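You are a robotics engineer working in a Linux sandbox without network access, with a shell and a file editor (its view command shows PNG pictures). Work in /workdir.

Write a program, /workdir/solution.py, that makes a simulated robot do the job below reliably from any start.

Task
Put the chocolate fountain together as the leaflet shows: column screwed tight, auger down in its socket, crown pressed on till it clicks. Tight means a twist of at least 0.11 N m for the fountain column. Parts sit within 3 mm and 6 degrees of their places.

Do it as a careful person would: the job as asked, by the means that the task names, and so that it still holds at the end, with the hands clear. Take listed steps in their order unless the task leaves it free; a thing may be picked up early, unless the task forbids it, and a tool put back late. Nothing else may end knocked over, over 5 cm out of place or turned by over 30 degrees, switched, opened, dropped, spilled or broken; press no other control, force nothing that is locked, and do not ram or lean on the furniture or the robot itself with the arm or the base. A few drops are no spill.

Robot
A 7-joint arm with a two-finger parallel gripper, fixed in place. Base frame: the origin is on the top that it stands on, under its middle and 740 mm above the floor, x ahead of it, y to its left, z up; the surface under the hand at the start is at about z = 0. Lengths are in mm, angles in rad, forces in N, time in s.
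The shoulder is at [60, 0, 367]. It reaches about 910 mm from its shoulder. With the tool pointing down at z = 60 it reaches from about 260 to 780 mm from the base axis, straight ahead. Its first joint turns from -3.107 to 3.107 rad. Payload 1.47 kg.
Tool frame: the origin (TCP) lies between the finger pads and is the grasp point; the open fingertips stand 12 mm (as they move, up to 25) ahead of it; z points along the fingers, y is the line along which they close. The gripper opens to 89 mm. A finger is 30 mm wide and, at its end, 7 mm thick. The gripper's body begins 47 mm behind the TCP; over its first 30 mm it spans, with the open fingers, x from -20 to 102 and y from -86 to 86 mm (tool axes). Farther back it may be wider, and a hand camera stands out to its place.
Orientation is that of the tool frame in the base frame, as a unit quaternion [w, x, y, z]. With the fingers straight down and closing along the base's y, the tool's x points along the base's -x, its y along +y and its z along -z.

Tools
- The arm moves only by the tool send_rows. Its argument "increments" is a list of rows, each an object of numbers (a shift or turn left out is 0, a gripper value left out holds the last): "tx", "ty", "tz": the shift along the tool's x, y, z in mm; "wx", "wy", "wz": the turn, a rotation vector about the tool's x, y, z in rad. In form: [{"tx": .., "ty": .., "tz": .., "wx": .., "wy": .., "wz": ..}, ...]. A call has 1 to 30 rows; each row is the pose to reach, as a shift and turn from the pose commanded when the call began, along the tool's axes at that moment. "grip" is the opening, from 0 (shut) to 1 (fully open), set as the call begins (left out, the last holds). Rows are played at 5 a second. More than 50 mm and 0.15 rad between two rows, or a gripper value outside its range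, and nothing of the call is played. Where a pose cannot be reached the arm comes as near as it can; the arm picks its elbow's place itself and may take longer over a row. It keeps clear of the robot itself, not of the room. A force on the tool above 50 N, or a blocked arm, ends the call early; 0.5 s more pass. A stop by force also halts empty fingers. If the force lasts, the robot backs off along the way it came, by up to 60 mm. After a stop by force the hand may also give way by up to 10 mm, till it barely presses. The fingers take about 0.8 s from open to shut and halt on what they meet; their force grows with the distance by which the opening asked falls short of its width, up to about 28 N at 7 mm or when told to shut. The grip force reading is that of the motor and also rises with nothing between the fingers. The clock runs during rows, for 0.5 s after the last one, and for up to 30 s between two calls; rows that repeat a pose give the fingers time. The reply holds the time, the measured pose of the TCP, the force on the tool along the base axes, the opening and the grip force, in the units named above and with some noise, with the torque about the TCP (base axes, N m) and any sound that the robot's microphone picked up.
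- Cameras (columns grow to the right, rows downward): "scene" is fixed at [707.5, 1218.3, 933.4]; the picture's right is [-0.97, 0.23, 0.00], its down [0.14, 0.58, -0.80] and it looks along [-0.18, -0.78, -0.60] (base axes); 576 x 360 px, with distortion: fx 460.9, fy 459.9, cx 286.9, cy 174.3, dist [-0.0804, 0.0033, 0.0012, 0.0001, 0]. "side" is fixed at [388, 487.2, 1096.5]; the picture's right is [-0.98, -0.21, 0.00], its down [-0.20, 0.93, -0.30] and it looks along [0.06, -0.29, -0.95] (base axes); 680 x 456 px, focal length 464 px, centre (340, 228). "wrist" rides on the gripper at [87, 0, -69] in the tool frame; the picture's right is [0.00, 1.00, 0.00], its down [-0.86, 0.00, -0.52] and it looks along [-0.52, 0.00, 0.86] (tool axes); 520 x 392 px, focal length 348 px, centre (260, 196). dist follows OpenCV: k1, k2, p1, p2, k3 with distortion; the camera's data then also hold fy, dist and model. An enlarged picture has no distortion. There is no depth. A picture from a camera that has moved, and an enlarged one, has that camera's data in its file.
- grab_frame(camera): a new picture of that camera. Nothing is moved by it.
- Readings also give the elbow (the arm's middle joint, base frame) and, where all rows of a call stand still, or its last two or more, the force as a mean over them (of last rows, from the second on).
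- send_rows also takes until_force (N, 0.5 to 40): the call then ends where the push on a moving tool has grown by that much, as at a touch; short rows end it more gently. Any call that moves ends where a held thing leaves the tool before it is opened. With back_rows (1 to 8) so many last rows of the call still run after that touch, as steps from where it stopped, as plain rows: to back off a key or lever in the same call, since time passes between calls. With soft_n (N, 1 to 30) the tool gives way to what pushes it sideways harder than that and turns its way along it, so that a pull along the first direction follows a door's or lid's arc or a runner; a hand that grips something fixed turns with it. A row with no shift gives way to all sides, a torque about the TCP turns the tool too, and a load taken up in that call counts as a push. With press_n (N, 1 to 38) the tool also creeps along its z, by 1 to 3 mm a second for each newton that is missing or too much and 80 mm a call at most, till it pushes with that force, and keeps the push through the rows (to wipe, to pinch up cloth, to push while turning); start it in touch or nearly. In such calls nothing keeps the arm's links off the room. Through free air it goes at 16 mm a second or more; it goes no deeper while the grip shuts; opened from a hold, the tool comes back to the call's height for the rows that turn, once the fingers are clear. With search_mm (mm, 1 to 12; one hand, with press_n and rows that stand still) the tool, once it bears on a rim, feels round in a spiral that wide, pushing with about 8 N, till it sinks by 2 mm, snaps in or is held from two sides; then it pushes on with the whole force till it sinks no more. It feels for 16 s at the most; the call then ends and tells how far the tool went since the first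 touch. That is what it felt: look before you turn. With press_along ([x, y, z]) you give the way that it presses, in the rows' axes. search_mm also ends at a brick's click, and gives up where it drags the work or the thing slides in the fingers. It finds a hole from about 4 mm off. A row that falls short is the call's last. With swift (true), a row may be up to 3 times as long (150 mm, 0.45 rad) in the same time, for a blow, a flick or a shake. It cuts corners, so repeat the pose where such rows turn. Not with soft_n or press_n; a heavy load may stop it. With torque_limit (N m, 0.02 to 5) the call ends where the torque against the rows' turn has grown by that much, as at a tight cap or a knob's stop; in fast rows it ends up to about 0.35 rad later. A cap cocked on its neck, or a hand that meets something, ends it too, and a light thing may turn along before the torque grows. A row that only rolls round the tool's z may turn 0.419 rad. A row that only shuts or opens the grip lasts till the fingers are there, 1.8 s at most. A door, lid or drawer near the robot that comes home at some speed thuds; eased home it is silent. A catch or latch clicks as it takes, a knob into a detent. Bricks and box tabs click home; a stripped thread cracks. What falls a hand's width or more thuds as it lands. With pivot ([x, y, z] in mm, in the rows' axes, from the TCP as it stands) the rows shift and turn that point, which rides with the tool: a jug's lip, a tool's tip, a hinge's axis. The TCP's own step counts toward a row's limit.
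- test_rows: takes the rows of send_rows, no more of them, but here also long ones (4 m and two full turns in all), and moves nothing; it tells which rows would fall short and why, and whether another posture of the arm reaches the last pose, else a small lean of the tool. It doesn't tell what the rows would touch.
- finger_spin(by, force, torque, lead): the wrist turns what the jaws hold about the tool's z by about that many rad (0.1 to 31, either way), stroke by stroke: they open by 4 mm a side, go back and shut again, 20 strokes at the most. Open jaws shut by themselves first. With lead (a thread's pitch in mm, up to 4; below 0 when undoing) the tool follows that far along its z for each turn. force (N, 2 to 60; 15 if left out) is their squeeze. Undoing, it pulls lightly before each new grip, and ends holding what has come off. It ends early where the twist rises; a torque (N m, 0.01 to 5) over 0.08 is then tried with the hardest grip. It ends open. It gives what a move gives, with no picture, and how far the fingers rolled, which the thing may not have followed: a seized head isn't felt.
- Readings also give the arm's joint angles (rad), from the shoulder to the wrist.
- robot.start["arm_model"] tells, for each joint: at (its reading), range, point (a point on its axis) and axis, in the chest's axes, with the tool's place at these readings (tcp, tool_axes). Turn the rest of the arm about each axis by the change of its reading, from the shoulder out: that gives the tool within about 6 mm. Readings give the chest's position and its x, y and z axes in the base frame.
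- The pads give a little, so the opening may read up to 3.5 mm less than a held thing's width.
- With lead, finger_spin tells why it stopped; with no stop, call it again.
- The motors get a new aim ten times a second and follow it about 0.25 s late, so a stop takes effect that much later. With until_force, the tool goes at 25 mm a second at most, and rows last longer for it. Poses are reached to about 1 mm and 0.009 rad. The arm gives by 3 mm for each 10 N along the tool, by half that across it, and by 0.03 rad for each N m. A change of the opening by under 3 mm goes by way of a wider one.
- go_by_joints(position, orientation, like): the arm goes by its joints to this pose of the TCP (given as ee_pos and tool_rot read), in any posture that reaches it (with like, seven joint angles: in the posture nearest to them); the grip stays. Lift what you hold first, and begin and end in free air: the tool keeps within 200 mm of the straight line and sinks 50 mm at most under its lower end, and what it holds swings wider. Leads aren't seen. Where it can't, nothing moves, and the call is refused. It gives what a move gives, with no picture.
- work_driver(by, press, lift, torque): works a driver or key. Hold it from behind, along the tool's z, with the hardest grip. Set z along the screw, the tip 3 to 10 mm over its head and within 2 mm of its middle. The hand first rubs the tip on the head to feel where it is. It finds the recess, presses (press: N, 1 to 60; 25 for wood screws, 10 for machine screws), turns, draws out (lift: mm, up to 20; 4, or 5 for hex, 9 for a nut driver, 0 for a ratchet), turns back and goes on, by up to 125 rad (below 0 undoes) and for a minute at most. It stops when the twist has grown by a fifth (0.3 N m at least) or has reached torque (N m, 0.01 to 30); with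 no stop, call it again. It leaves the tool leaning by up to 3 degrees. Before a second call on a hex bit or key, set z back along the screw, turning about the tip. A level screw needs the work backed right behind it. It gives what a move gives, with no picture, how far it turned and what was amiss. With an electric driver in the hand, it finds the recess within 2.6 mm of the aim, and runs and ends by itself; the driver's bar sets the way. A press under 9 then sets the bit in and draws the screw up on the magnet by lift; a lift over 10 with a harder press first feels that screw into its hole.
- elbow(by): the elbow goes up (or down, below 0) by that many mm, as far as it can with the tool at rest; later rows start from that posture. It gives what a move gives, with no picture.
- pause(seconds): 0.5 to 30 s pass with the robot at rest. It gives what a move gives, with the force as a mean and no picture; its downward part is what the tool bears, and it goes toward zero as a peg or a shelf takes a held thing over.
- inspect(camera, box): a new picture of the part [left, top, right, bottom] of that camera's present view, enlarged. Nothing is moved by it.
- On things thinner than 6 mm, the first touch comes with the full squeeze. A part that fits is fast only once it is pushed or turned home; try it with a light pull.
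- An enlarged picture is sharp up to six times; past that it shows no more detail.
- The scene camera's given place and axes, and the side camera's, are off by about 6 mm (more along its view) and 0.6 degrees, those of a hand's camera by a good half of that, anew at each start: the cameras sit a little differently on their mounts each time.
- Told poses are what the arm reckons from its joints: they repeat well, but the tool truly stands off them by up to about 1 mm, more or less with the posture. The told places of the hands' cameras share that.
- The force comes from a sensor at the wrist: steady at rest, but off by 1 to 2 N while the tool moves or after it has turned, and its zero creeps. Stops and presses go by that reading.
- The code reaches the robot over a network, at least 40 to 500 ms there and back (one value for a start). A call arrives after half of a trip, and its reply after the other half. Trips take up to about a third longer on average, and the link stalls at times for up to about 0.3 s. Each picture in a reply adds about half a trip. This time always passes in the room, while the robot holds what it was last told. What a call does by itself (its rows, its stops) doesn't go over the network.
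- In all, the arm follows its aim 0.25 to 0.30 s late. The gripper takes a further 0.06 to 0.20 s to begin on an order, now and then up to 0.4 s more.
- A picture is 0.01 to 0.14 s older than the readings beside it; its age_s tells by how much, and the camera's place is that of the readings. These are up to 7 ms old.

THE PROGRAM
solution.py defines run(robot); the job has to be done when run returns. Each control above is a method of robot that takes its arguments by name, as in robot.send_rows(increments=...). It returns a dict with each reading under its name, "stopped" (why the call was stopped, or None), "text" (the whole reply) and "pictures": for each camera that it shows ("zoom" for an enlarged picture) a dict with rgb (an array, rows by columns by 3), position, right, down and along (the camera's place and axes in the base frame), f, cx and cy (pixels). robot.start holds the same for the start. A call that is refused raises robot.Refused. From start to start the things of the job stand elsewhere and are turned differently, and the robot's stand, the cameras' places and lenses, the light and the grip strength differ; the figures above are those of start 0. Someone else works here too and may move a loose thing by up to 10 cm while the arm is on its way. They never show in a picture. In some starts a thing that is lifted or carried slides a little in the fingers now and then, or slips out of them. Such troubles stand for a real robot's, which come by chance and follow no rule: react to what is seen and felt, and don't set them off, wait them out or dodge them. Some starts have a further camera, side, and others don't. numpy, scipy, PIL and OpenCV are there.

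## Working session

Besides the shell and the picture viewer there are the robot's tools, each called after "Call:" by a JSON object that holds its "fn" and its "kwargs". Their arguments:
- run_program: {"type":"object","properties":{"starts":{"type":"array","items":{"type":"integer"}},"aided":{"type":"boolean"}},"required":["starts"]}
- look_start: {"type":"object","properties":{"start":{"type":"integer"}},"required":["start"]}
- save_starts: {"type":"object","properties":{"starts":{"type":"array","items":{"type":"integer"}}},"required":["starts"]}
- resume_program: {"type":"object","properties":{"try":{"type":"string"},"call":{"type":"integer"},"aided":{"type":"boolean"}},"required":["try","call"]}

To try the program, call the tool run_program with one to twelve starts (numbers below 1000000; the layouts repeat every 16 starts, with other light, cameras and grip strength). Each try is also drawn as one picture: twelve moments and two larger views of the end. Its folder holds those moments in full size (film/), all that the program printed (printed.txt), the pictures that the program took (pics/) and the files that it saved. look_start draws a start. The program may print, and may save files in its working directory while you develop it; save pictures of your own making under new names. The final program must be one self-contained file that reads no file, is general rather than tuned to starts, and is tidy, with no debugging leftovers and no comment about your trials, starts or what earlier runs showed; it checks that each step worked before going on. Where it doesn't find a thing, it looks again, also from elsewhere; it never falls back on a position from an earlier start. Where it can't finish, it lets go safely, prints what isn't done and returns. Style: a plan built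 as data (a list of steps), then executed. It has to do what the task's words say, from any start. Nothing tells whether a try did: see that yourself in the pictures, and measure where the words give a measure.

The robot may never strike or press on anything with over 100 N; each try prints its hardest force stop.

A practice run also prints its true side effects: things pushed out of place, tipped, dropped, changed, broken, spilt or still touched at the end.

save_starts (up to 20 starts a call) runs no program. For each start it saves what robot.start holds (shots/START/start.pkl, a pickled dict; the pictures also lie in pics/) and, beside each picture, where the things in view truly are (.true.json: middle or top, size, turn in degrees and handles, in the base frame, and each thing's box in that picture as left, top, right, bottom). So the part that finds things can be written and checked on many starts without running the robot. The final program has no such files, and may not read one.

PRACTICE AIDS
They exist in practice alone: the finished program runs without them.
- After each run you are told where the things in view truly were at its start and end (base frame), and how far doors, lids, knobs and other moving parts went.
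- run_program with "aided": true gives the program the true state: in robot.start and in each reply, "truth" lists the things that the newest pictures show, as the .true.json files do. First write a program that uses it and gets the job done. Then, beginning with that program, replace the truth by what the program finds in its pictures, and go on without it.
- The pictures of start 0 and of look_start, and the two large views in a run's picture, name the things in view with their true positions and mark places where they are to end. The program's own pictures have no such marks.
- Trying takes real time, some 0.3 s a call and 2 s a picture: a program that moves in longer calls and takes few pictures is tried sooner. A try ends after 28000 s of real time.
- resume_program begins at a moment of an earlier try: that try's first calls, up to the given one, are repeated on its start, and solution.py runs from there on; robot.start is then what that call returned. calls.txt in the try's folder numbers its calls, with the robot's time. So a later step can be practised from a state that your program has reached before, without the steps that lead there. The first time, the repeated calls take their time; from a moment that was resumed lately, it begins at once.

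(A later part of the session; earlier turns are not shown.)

```bash
cd /workdir && wc -l src/*.py && cat src/00_head.py src/10_shapes.py src/20_vision.py
```

```text
  101 src/00_head.py
  236 src/10_shapes.py
  231 src/20_vision.py
  112 src/25_search.py
  386 src/30_arm.py
  253 src/40_eyes.py
  298 src/50_job.py
   39 src/60_plan.py
 1656 total
"""Puts the chocolate fountain together in the leaflet's order.

The parts are found by matching the edges of their shapes to the hand camera's pictures.
The job is the list PLAN at the end of the file. Lengths are in mm, angles in rad unless
named as degrees, and a pose is a 4 x 4 matrix in the robot's base frame.
"""
from collections import namedtuple
from contextlib import suppress
from functools import cache
from itertools import permutations, product

import cv2
import numpy as np
from numpy.lib.stride_tricks import sliding_window_view
from numpy.linalg import inv, norm
from scipy.optimize import least_squares
from scipy.spatial.transform import Rotation

X, Y, Z = np.eye(3)


class Trouble(Exception):
    """A step did not go as meant."""


class BadHold(Trouble):
    """The held part had better be put down."""


class NoWay(Trouble):
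    """The arm cannot get there."""


# ---------------------------------------------------------------- geometry

def unit(v):
    return v / (norm(v, axis=-1, keepdims=True) + 1e-12)


def pose(shift=(0, 0, 0), turn=(0, 0, 0)):
    T = np.eye(4)
    T[:3, :3] = cv2.Rodrigues(np.array(turn, float))[0]
    T[:3, 3] = shift
    return T


def frame(origin, z, x=None):
    """The pose at origin with that z axis, and its x axis as near to x as may be."""
    z = unit(np.asarray(z, float))
    if x is None:
        x = X if abs(z[0]) < 0.9 else Y
    y = unit(np.cross(z, x))
    T = np.eye(4)
    T[:3] = np.c_[np.cross(y, z), y, z, origin]
    return T


def carry(T, points):
    return np.asarray(points, float) @ T[:3, :3].T + T[:3, 3]


def local(T, points):
    return (np.asarray(points, float) - T[:3, 3]) @ T[:3, :3]


def on_axis(T, height):
    return T[:3, 3] + height * T[:3, 2]


def shifted(T, shift):
    return pose(shift) @ T


def turned(T, turn, about):
    return pose(about, turn) @ pose(-np.asarray(about)) @ T


def turn_of(T):
    return Rotation.from_matrix(T[..., :3, :3]).as_rotvec()


def heading(angle):
    return np.array([np.cos(angle), np.sin(angle), 0.0])


def bearing_of(v):
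    return np.arctan2(v[1], v[0])


def degrees_between(a, b):
    return float(np.degrees(np.arccos(np.clip(unit(a) @ unit(b), -1, 1))))


def corners(xs, ys, zs):
    return np.array(list(product(xs, ys, zs)), float)


def around(count):
    return np.arange(count) * 2 * np.pi / count


# ---------------------------------------------------------------- the parts' shapes

class Shape:
    """One or more bodies of revolution about z.

    profiles: corners (radius, height, weight) of each section, counterclockwise. The weight tells
    how clearly the corner shows as a ring; a side between two corners of no weight has no outline.
    fins: outlines, counterclockwise, of flat pieces that stand out from the body.
    envelope: a section that holds the fins too.
    """

    def __init__(self, *profiles, fins=(), fin_thickness=0.0, spin_period=0.0, envelope=None):
        self.profiles = [np.array(profile, float) for profile in profiles]
        first, second = (np.concatenate([np.roll(p, -ahead, axis=0) for p in self.profiles]) for ahead in (0, 1))
        self.rings, self.outlined = first[first[:, 2] > 0], first[:, 2] + second[:, 2] > 0
        self.start, self.end = first[:, :2], second[:, :2]
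        self.normal = unit((self.end - self.start)[:, ::-1] * [1, -1])
        self.fins, self.fin_thickness = np.array(fins, float).reshape(-1, 2, 3), fin_thickness
        self.spin_period = spin_period
        sections = [p[:, :2] for p in self.profiles] if envelope is None else [np.array(envelope, float)]
        outer = np.concatenate(sections)
        hull = cv2.convexHull(np.float32(np.r_[outer, outer * [-1, 1]]))[:, 0]
        self.hull = np.array(sorted(hull[hull[:, 0] >= 0].tolist(), key=lambda corner: corner[1]))
        self.radius, self.height = outer.max(axis=0)
        self.reach = np.hypot(self.radius, self.height / 2)
        air = np.ones((int(self.height) + 241, int(self.radius) + 121), np.uint8)
        for section in sections:
            cv2.fillPoly(air, [np.round(section + [0, 120]).astype(np.int32)], 0)
        self.field = cv2.distanceTransform(air, cv2.DIST_L2, cv2.DIST_MASK_PRECISE)

    def middle(self, T):
        return on_axis(T, self.height / 2)

    def distance(self, T, points):
        """How far the points are from the body at pose T, up to about 120 mm."""
        p = local(T, points)
        rows = np.clip(p[..., 2] + 120.5, 0, self.field.shape[0] - 1).astype(int)
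        columns = np.minimum(np.hypot(p[..., 0], p[..., 1]) + 0.5, self.field.shape[1] - 1).astype(int)
        return self.field[rows, columns]

    def hides(self, points, eye):
        """Which points the body hides from the eye, all in the body's own frame."""
        d = unit(eye - points)
        nr, nh = self.normal.T
        a, b, e = ((m[:, :2] * n[:, :2]).sum(1)[:, None] for m, n in ((d, d), (points, d), (points, points)))
        u = (self.normal * self.start).sum(1) - nh * points[:, 2:]
        v = nh * d[:, 2:]
        disc = nr ** 2 * (b * b - a * e) + 2 * b * u * v + a * u * u + e * v * v
        root = np.abs(nr) * np.sqrt(np.maximum(disc, 0))
        low, high = np.minimum(self.start, self.end) - 0.01, np.maximum(self.start, self.end) + 0.01
        far = norm(eye - points, axis=1)[:, None]
        hidden = np.zeros(len(points), bool)
        for sign in (1, -1):
            t = (sign * root - nr ** 2 * b - u * v) / (nr ** 2 * a - v * v + 1e-12)
            r, h = np.sqrt(np.abs(a * t * t + 2 * b * t + e)), points[:, 2:] + t * d[:, 2:]
            hidden |= ((disc >= 0) & (t > 0.4) & (t < far) & (r > low[:, 0]) & (r < high[:, 0])
                       & (h > low[:, 1]) & (h < high[:, 1])).any(1)
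        return hidden

    def edges(self, eye, step):
        """Points, tangents and weights of the edges that the eye sees, in the body's frame."""
        points, tangents, weights = [], [], []
        for r, h, weight in self.rings:
            angle = around(max(8, int(2 * np.pi * r / step)))
            c, s = np.cos(angle), np.sin(angle)
            points.append(np.stack([r * c, r * s, h + 0 * c], 1))
            tangents.append(np.stack([-s, c, 0 * c], 1))
            weights.append(weight + 0 * c)
        to_eye = eye - self.fins[:, 0]
        upper_edge = np.sign(np.cross(self.fins[:, 1] - self.fins[:, 0], to_eye)[:, 2] * to_eye[:, 2])
        lines = list(self.fins + upper_edge[:, None, None] * self.fin_thickness / 2 * Z)
        away, bearing = np.hypot(eye[0], eye[1]) + 1e-9, np.arctan2(eye[1], eye[0])
        for r0, h0, r1, h1, nr, nh in np.c_[self.start, self.end, self.normal][self.outlined]:
            cosine = (r0 - nh * (eye[2] - h0) / nr) / away if nr > 0.1 else 2
            if abs(cosine) < 1 and h1 - h0 > 2:
                for side in (1, -1):
                    out = heading(bearing + side * np.arccos(cosine))
                    lines.append((r0 * out + h0 * Z, r1 * out + h1 * Z))
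        a, b = np.reshape(lines, (-1, 2, 3)).transpose(1, 0, 2)
        lengths = norm(b - a, axis=1)
        run = np.arange(step / 2, lengths.sum(), step)
        line = np.searchsorted(np.cumsum(lengths), run)
        tangents.append(unit(b - a)[line])
        points.append(b[line] - (np.cumsum(lengths)[line] - run)[:, None] * tangents[-1])
        weights.append(np.ones(len(run)))
        points, tangents, weights = map(np.concatenate, (points, tangents, weights))
        seen = ~self.hides(points, eye)
        return points[seen], tangents[seen], weights[seen]


def tier_shape(rim, knee, bore, height):
    neck = height - 13
    return Shape([(rim, 0, 1), (*knee, 0), (bore + 4.1, neck, 0.6), (bore + 4.1, height - 0.7, 0.3),
                  (bore + 3.3, height, 0.8), (bore, height, 1), (bore, neck - 1.4, 0.7), (bore + 1.5, neck - 3, 0),
                  (knee[0] - 1, knee[1] - 2.5, 0), (rim - 3, 0, 0.5)])


def spokes(inner, outer, half_width, height):
    outline = [(inner, -half_width, height), (outer, -half_width, height),
               (outer, half_width, height), (inner, half_width, height)]
    return [carry(pose(turn=angle * Z), line) for angle in around(6) for line in zip(outline, outline[1:])]


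def flight(radius, top, pitch, turns):
    """The rim of the auger's flight. Its upper end tells how the auger is turned, so it counts manifold."""
    points = [radius * heading(2 * np.pi * t) + (top + pitch * t) * Z for t in np.linspace(-turns, 0, 163)]
    return list(zip(points, points[1:])) + 8 * [(points[-1] - 0.5 * X, (6, 0, top + 0.5))]


def drawing(lines, radius, height):
    """The shape of a thing that is known by straight lines alone."""
    return Shape([(0, 0, 0), (1, 0, 0), (0, 1, 0)], fins=lines, spin_period=2 * np.pi,
                 envelope=[(0, 0), (radius, 0), (0, height)])


def board_shape():
    rim = [(*BOARD_HALF * side, BOARD_TOP) for side in np.array([(1, 1), (-1, 1), (-1, -1), (1, -1), (1, 1)])]
    return drawing(list(zip(rim, rim[1:])), 250, BOARD_TOP)


def leaflet_shape():
    up = unit(np.array([0, LEAFLET_LEAN, LEAFLET_HEIGHT]))
    lines = [(x * X + 7 * up, x * X + 272 * up) for x in (-201, -121, -40, 40, 121, 201)]
    lines += [(x * X, x * X + 305 * up) for x in (-LEAFLET_HALF_WIDTH, LEAFLET_HALF_WIDTH)]
    lines += [(-201 * X + s * up, 201 * X + s * up) for s in (0, 140, 272, 305)]
    return drawing(lines, 120, LEAFLET_HEIGHT)


def name_plate_shape():
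    rim = [r * heading(np.radians(way * angle - 90)) + h * Z
           for r, h, way in ((76, 17, 1), (70.8, 44.5, -1)) for angle in np.linspace(-30.7, 30.7, 9)]
    return drawing(list(zip(rim, rim[1:] + rim[:1])), 76, 44)


BOARD_HALF, BOARD_TOP = np.array([350, 140]), 10.0
HOLDER_ON_BOARD = (-165, 75, BOARD_TOP)
TABLE_HALF = np.array([600, 400])
LEAFLET_HALF_WIDTH, LEAFLET_LEAN, LEAFLET_DEPTH, LEAFLET_HEIGHT = 210, 150, 195, 265

SHAPES = {
    'board': board_shape(),
    'leaflet': leaflet_shape(),
    'name plate': name_plate_shape(),
    'base': Shape([(0, 3.5, 0), (78, 3.5, 0.5), (68, 56, 0), (64, 60, 0), (98, 93.5, 0.1), (98, 96, 1), (90.9, 96, 1),
                   (62, 66, 1), (17.9, 66, 1), (17.9, 76.5, 1), (16.4, 78, 1), (6.45, 78, 1), (6.45, 60, 0),
                   (0, 60, 0)]),
    'column': Shape([(25, 0, 0.7), (25, 62, 0.8), (22, 62, 0.6), (22, 94, 0.8), (19, 94, 0.6), (19, 126, 0.8),
                     (16, 126, 0.6), (16, 165, 1.5), (13.4, 165, 0.5), (12.4, 164, 1.5), (12.4, 14, 0),
                     (18.4, 14, 0), (18.4, 1, 1), (19.4, 0, 1)]),
    'auger': Shape([(0, 0, 0), (5, 0, 0.3), (5, 18, 0), (11.4, 18, 1), (11.4, 26, 1), (9, 26, 0), (9, 160, 0),
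                    (4.5, 160, 0), (4.5, 167.5, 0), (6.25, 169.5, 0.5), (6.25, 196.5, 0.5), (4, 200, 1), (0, 200, 0)],
                   fins=flight(11.4, 166.5, 20, 6.75), fin_thickness=-0.4, spin_period=2 * np.pi,
                   envelope=[(0, 0), (5, 0), (5, 18), (11.4, 18), (11.4, 166), (6, 169), (6, 200), (0, 200)]),
    'holder': Shape([(23.5, 0, 0.7), (23.5, 28, 1), (21.5, 30, 0), (12.5, 30, 0.5), (12.5, 0, 0)]),
    'large tier': tier_shape(64, (49, 14), 22.4, 35),
    'medium tier': tier_shape(52, (40, 11.5), 19.4, 31),
    'small tier': tier_shape(41, (31, 10), 16.4, 28),
    'crown': Shape([(20.5, 0, 0.5), (20.5, 14, 0), (27, 19, 0.5), (27, 30, 1), (24, 30, 1), (24, 20, 0.8),
                    (12.4, 15.5, 1), (12.4, 12, 0.4), (16.2, 12, 0), (16.2, 1, 0.5), (17.2, 0, 0.5)]),
    'guide': Shape([(11.1, 0, 0.3), (11.1, 7, 0), (12.3, 7, 0), (12.3, 28.4, 0.7), (10.5, 31, 0), (0.75, 31, 0.5),
                    (0.75, 26, 0), (6.6, 26, 0), (6.6, 0, 0.5)],
                   fins=spokes(12.4, 27.7, 2.8, 9), fin_thickness=2.1, spin_period=np.pi / 3,
                   envelope=[(0, 0), (11, 0), (11, 7), (28, 7), (28, 11), (12.3, 11), (12.3, 30), (0, 31)]),
}


# ---------------------------------------------------------------- how the parts are held and where they go

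# A grip: the tool's pose in the part's frame, the part's width there, how far the fingers open
# for it, and how awkward it is. It may be turned about the part's axis at will.
Grip = namedtuple('Grip', 'tool width opening cost')

# A part: the height of its seat on the base; how far above the seat it enters its close fit, and how far
# above it it comes to rest by its own weight; by how many degrees it may stand askew, at what tilts it lies
# when fallen, and from what tilts it rights itself; and its grips.
Part = namedtuple('Part', 'seat entry proud tilts fallen rights grips')


def tip_reach(gap):
    """How far the fingertips stand ahead of the TCP at this opening."""
    return np.sqrt(55 ** 2 - (gap / 2 - 9) ** 2) - 30


def across(*rows):
    """Grips across the part, with the camera on either side.

    A row: the tool's lean from the part's axis (degrees), how far beside the axis and at what height
    of the part the pads' leading corner lies, the width, and the cost.
    """
    grips = []
    for lean, beside, height, width, cost in rows:
        for side in (1, -1) if lean else (1,):
            corner = pose((-side * beside, 0, height), (np.pi - side * np.radians(lean)) * Y)
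            grips.append(Grip(corner @ pose((-15 * side, 0, -tip_reach(width))), width, width + 18, cost))
    return grips


def pinches(name):
    """Grips on the thin rim of a tier."""
    (rim, _), (r, h) = SHAPES[name].start[:2]
    slope = unit(np.array([r - rim, 0, h]))
    return [Grip(frame((rim - 1.5) * X + (0.26 * rim - tip_reach(3)) * slope, slope, side * Y), 3, 12, 3)
            for side in (1, -1)]


PARTS = {
    'base': Part(0, 0, 0, (0, 5), (), (), []),
    'column': Part(66, 12, 5.7, (0, 4), (94,), (0,), across(
        (0, 15, 131, 32, 0), (20, 11, 130, 32, 0.4), (45, 6, 98, 38, 1), (55, 5, 66, 44, 0.9), (70, -2, 66, 44, 1),
        (85, -9, 66, 44, 1.3), (120, -13, 30, 50, 2), (140, -13, 30, 50, 2.5), (140, -13, 15, 50, 3.5))),
    'auger': Part(60, 153, 0, (0, 3), (90,), (), across(
        (0, 15, 172, 12, 0), (20, 10, 172, 12, 0.5), (40, 5, 172, 12, 1.2), (60, 6, 172, 12, 2),
        (80, -1, 172, 12, 2.5))),
    'large tier': Part(108.3, 33, 0, (0, 8, 17, 27, 38), (180,), (0, 35, 62), across(
        (45, 1, 23.5, 53, 0), (38, 2, 23.5, 53, 0.5), (55, 0, 23.5, 53, 0.7), (0, 15, 24, 53, 1)
    ) + pinches('large tier')),
    'medium tier': Part(144.2, 33, 0, (0, 9, 18, 28, 39), (180,), (0, 35, 62), across(
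        (30, 5, 19.5, 47, 0), (42, 2, 19.5, 47, 0.2), (55, 0, 19.5, 47, 0.9), (0, 15, 20, 47, 1)
    ) + pinches('medium tier')),
    'small tier': Part(179.2, 40, 0, (0, 11, 23, 36), (180,), (0, 35, 60), across(
        (0, 15, 17.5, 41, 0), (20, 8, 16.5, 41, 0.3), (40, 2, 16.5, 41, 0.8)
    ) + pinches('small tier')),
    'crown': Part(219, 12, 1, (0, 14, 28, 42), (72, 180), (0, 35), across(
        (0, 15, 10, 54, 0), (20, 8, 10, 54, 0.3), (40, 2, 10, 54, 0.8), (60, 0, 10, 54, 1.5), (85, -6, 9, 54, 2),
        (115, -12, 9, 54, 2.5), (135, -14, 10, 54, 3))),
    'guide': Part(242, 18, 0, (0, 13, 26, 40), (128, 180), (0, 35, 55), across(
        (0, 15, 14, 25, 0), (20, 8, 13, 25, 0.3), (40, 2, 13, 25, 0.8), (55, 0, 13, 25, 1.5), (75, -2, 13, 25, 2),
        (95, -8, -5, 54.5, 2.5), (120, -13, 0, 54.5, 3))),
}


def assembled(names):
    """The shape of the base with these parts in their seats."""
    return Shape(*[SHAPES[name].profiles[0] + (0, PARTS[name].seat, 0) for name in names])


# ---------------------------------------------------------------- seeing

Sight = namedtuple('Sight', 'score pose')


class View:
    """A picture, the pose of its camera, and what is known to stand in the way."""

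    def __init__(self, rgb, camera, f, centre):
        self.rgb, self.camera, self.f, self.centre = rgb, camera, f, np.array(centre, float)
        self.size = np.array(rgb.shape[1::-1])
        self.free = np.ones(rgb.shape[:2], np.uint8)
        self.tint = 0.0
        self._gradient = self._responses = None

    @classmethod
    def of(cls, picture):
        camera = np.eye(4)
        camera[:3] = np.c_[picture['right'], picture['down'], picture['along'], picture['position']]
        rgb, f, centre = np.asarray(picture['rgb']), picture['f'], (picture['cx'] - 0.5, picture['cy'] - 0.5)
        if np.any(picture.get('dist', 0)):
            lens, ideal = (np.array([[f, 0, centre[0]], [0, fy, centre[1]], [0, 0, 1]])
                           for fy in (picture.get('fy', f), f))
            rgb = cv2.undistort(rgb, lens, np.array(picture['dist'], float), None, ideal)
        return cls(rgb, camera, f, centre)

    @property
    def eye(self):
        return self.camera[:3, 3]

    def project(self, points):
        p = local(self.camera, points)
        return self.centre + self.f * p[..., :2] / np.maximum(p[..., 2:], 1.0)

    def ray(self, pixels):
        xy = (np.asarray(pixels, float) - self.centre) / self.f
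        return xy @ self.camera[:3, :2].T + self.camera[:3, 2]

    def at_height(self, pixels, z):
        ray = self.ray(pixels)
        return self.eye + ray * (z - self.eye[2]) / np.minimum(ray[..., 2:], -1e-3)

    def pixel_size(self, point):
        return max(local(self.camera, point)[2], 20.0) / self.f

    def cover(self, points):
        """Marks the convex body with these corners as standing before the camera."""
        cv2.fillConvexPoly(self.free, cv2.convexHull(np.clip(self.project(points), -3e4, 3e4).astype(np.int32)), 0)

    def shows(self, pixels):
        inside = np.all((pixels > 2) & (pixels < self.size - 3), axis=-1)
        index = np.clip(pixels + 0.5, 0, self.size - 1).astype(int)
        return inside & (self.free[index[..., 1], index[..., 0]] > 0)

    def reduced(self, factor):
        """The same view with pixels a whole number of times as large."""
        factor = max(1, int(round(factor)))
        w, h = self.size // factor
        small = View(cv2.resize(self.rgb[:h * factor, :w * factor], (w, h), interpolation=cv2.INTER_AREA),
                     self.camera, self.f / factor, (self.centre + 0.5) / factor - 0.5)
        small.free = self.free[:h * factor:factor, :w * factor:factor].copy()
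        return small

    def gradient(self):
        """The colours' slopes along columns and rows, in units of a faint edge."""
        if self._gradient is None:
            image = cv2.GaussianBlur(np.log(self.rgb.astype(np.float32) + 25), (0, 0), 0.9)
            image += self.tint * (image - image.mean(2, keepdims=True))
            gx, gy = cv2.Sobel(image, cv2.CV_32F, 1, 0) / 8, cv2.Sobel(image, cv2.CV_32F, 0, 1) / 8
            faint = 0.008 + 3 * float(np.percentile(norm(gx[::3, ::3], axis=2), 30))
            self._gradient = gx / faint, gy / faint
        return self._gradient

    def responses(self):
        """For eight directions of an edge, how clearly one runs through each pixel."""
        if self._responses is None:
            gx, gy = self.gradient()
            xx, xy, yy = (gx * gx).sum(2), (gx * gy).sum(2), (gy * gy).sum(2)
            across = np.array([np.sqrt(np.abs(np.sin(a) ** 2 * xx - np.sin(2 * a) * xy + np.cos(a) ** 2 * yy))
                               for a in around(8) / 2], np.float32)
            clear = np.maximum(across - 1.5 * np.roll(across, 4, axis=0), 0)
            clear /= clear + 1 + 0.5 * cv2.dilate(across.max(0), np.ones((5, 5), np.uint8))
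            self._responses = 2.5 * np.array([c - cv2.GaussianBlur(c, (0, 0), 5) for c in clear]) * self.free
        return self._responses

    def outline(self, shape, T, step, others=()):
        """The shape's visible edge points, their pixels, directions in the picture, and weights."""
        points, tangents, weights = shape.edges(local(T, self.eye), step)
        world = carry(T, points)
        seen = np.ones(len(points), bool)
        sight_line = unit(shape.middle(T) - self.eye)
        for other, place in others:
            if norm(np.cross(other.middle(place) - self.eye, sight_line)) < other.reach + shape.reach:
                seen &= ~other.hides(local(place, world), local(place, self.eye))
        pixels = self.project(world)
        along = unit(self.project(carry(T, points + 0.1 * tangents)) - pixels)
        return points[seen], pixels[seen], along[seen], weights[seen]

    def slide(self, shape, T, span, others=()):
        """How well the outline matches at each shift of up to span pixels."""
        step = max(3 * self.pixel_size(shape.middle(T)), shape.reach / 14)
        _, pixels, along, weights = self.outline(shape, T, step, others)
        total = weights.sum() + 8
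        near = np.all((pixels > -span) & (pixels < self.size - 1 + span), axis=1)
        if not near.any():
            return np.zeros((2 * span + 1,) * 2, np.float32)
        index = np.round(pixels[near]).astype(int)
        low, high = index.min(0) - span, index.max(0) + span + 1
        before, after = np.maximum(-low, 0), np.maximum(high - self.size, 0)
        patch = np.pad(self.responses()[:, max(low[1], 0):high[1], max(low[0], 0):high[0]],
                       ((0, 0), (before[1], after[1]), (before[0], after[0])))
        direction = np.round(np.arctan2(along[near, 1], along[near, 0]) * 8 / np.pi).astype(int) % 8
        index -= low + span
        windows = sliding_window_view(patch, (2 * span + 1,) * 2, axis=(1, 2))[direction, index[:, 1], index[:, 0]]
        return np.einsum('n,nij->ij', (weights[near] / total).astype(np.float32), windows)

    def edges_near(self, pixels, normals, span):
        """Offsets and strengths of the four clearest edges along each normal."""
        offsets = np.arange(-span - 1, span + 2)
        grid = (pixels[:, None] + offsets[:, None] * normals[:, None]).astype(np.float32)
        gx, gy = (cv2.remap(g, grid, None, cv2.INTER_CUBIC) for g in self.gradient())
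        nx, ny = normals[:, None, :1], normals[:, None, 1:]
        across, lengthwise = norm(gx * nx + gy * ny, axis=2), norm(gx * ny - gy * nx, axis=2)
        left, mid, right = across[:, :-2], across[:, 1:-1], across[:, 2:]
        clear = np.maximum(mid - 2 * lengthwise[:, 1:-1] - 0.3, 0) * ((mid >= left) & (mid > right))
        exact = offsets[1:-1] + np.clip(0.5 * (right - left) / (2 * mid - left - right + 1e-9), -0.5, 0.5)
        best = np.argsort(-clear, axis=1)[:, :4]
        clear = np.take_along_axis(clear, best, 1)
        return np.take_along_axis(exact, best, 1), clear / (clear + 0.6)


class Trace:
    """The edges of one view that lie near a shape's outline."""

    def __init__(self, view, shape, T, span_mm, others=()):
        self.view, self.scale = view, view.pixel_size(shape.middle(T))
        step = max(2 * self.scale, shape.reach / 50)
        points, pixels, along, weights = view.outline(shape, T, step, others)
        shown = view.shows(pixels)
        self.points, self.pixels, self.weights = points[shown], pixels[shown], weights[shown]
        self.normals = along[shown, ::-1] * [1, -1]
        self.offsets = self.strengths = np.zeros((0, 4))
        if shown.any():
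            self.offsets, self.strengths = view.edges_near(self.pixels, self.normals, int(span_mm / self.scale) + 2)

    def misses(self, world, blur):
        """For each point, how many pixels off its edge lies and how surely it has one."""
        moved = ((self.view.project(world) - self.pixels) * self.normals).sum(1)
        miss = self.offsets - moved[:, None]
        pull = self.strengths * np.exp(-0.5 * (miss / max(blur / self.scale, 0.7)) ** 2)
        total = pull.sum(1)
        return (pull * miss).sum(1) / (total + 1e-9), self.weights * total / (total + 0.25), pull.max(1, initial=0)

    def support(self, T):
        return self.weights @ self.misses(carry(T, self.points), 0.3)[2]


def refine(views, shape, T, others=(), blur=1.5, slack=(30, 30, 30, 0.5, 0.5, 0.5), expected=None):
    """Draws the pose T onto the pictures' edges.

    slack: how far the shape's middle may shift from the expected pose, and the shape turn,
    along the base axes. The score is the share of the outline that the pictures bear out.
    """
    expected = T if expected is None else expected
    stiffness = np.diag(1 / np.square(slack))
    traces = []
    for blur in [b for b in (blur, blur / 2, blur / 4) if b > 0.3] + [0.2]:
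        traces = [Trace(view, shape, T, 2.5 * blur, others) for view in views]
        for _ in range(5):
            middle = shape.middle(T)
            A = stiffness.copy()
            b = stiffness @ np.r_[shape.middle(expected) - middle, turn_of(expected @ inv(T))]
            if not shape.spin_period:
                A[3:, 3:] += 1e8 * np.outer(T[:3, 2], T[:3, 2])
            for trace in traces:
                world = carry(T, trace.points)
                miss, weight, _ = trace.misses(world, blur)
                p = local(trace.view.camera, world)
                slope = np.c_[trace.normals, -(trace.normals * p[:, :2]).sum(1) / p[:, 2]] * trace.view.f / p[:, 2:]
                slope = slope @ trace.view.camera[:3, :3].T
                J = np.c_[slope, np.cross(world - middle, slope)]
                weight = weight * 40 / (trace.weights.sum() + 40) / max(blur / trace.scale, 0.5) ** 2
                A += J.T @ (J * weight[:, None])
                b += J.T @ (weight * miss)
            change = np.linalg.solve(A, b)
            T = shifted(turned(T, change[3:], middle), change[:3])
    return Sight(sum(t.support(T) for t in traces) / (sum(t.weights.sum() for t in traces) + 15), T)


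def match(view, shape, guesses, span_mm, others=(), level=True, keep=4, **how):
    """The best fit that begins at one of the guessed poses, shifted by up to span_mm.

    level: the shift keeps the height, else the distance from the camera.
    """
    scale = view.pixel_size(shape.middle(guesses[0]))
    coarse = view.reduced(np.clip(shape.reach / 55, 0.6, 1.3) / scale)
    span = int(span_mm / coarse.pixel_size(shape.middle(guesses[0]))) + 1
    found = []
    for T in guesses:
        _, score, _, at = cv2.minMaxLoc(coarse.slide(shape, T, span, others))
        middle = shape.middle(T)
        pixel = coarse.project(middle) + at - span
        spot = (coarse.at_height(pixel, middle[2]) if level
                else coarse.eye + coarse.ray(pixel) * local(coarse.camera, middle)[2])
        found.append(Sight(score, shifted(T, spot - middle)))
    found.sort(key=lambda sight: -sight.score)
    return max((refine([view], shape, T, others, **how) for _, T in found[:keep]), key=lambda sight: sight.score)


def calibrate(views, fits, shape, mount):
    """The camera's mount and the shape's pose that agree with its fits in all the views.

    Also gives by how many mm the worst view is still off.
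    """
    tools, edges = [view.camera @ inv(mount) for view in views], []
    for view, T in zip(views, fits):
        trace = Trace(view, shape, T, 0.5)
        edges.append((trace, *trace.misses(carry(T, trace.points), 0.2)[:2]))

    def misses(x):
        camera, T = mount @ pose(x[:3], x[3:6]), fits[0] @ pose(x[6:9], (*x[9:], 0))
        for tool, (trace, miss, weight) in zip(tools, edges):
            trace.view.camera = tool @ camera
            moved = ((trace.view.project(carry(T, trace.points)) - trace.pixels) * trace.normals).sum(1)
            yield (moved - miss) * trace.scale * np.sqrt(weight / weight.sum())

    x = least_squares(lambda x: np.concatenate([*misses(x), x[:3] / 30, x[3:6] / 0.05]), np.zeros(11),
                      x_scale=[1] * 3 + [0.004] * 3 + [1] * 3 + [0.01] * 2).x
    return mount @ pose(x[:3], x[3:6]), fits[0] @ pose(x[6:9], (*x[9:], 0)), max(map(norm, misses(x)))
```

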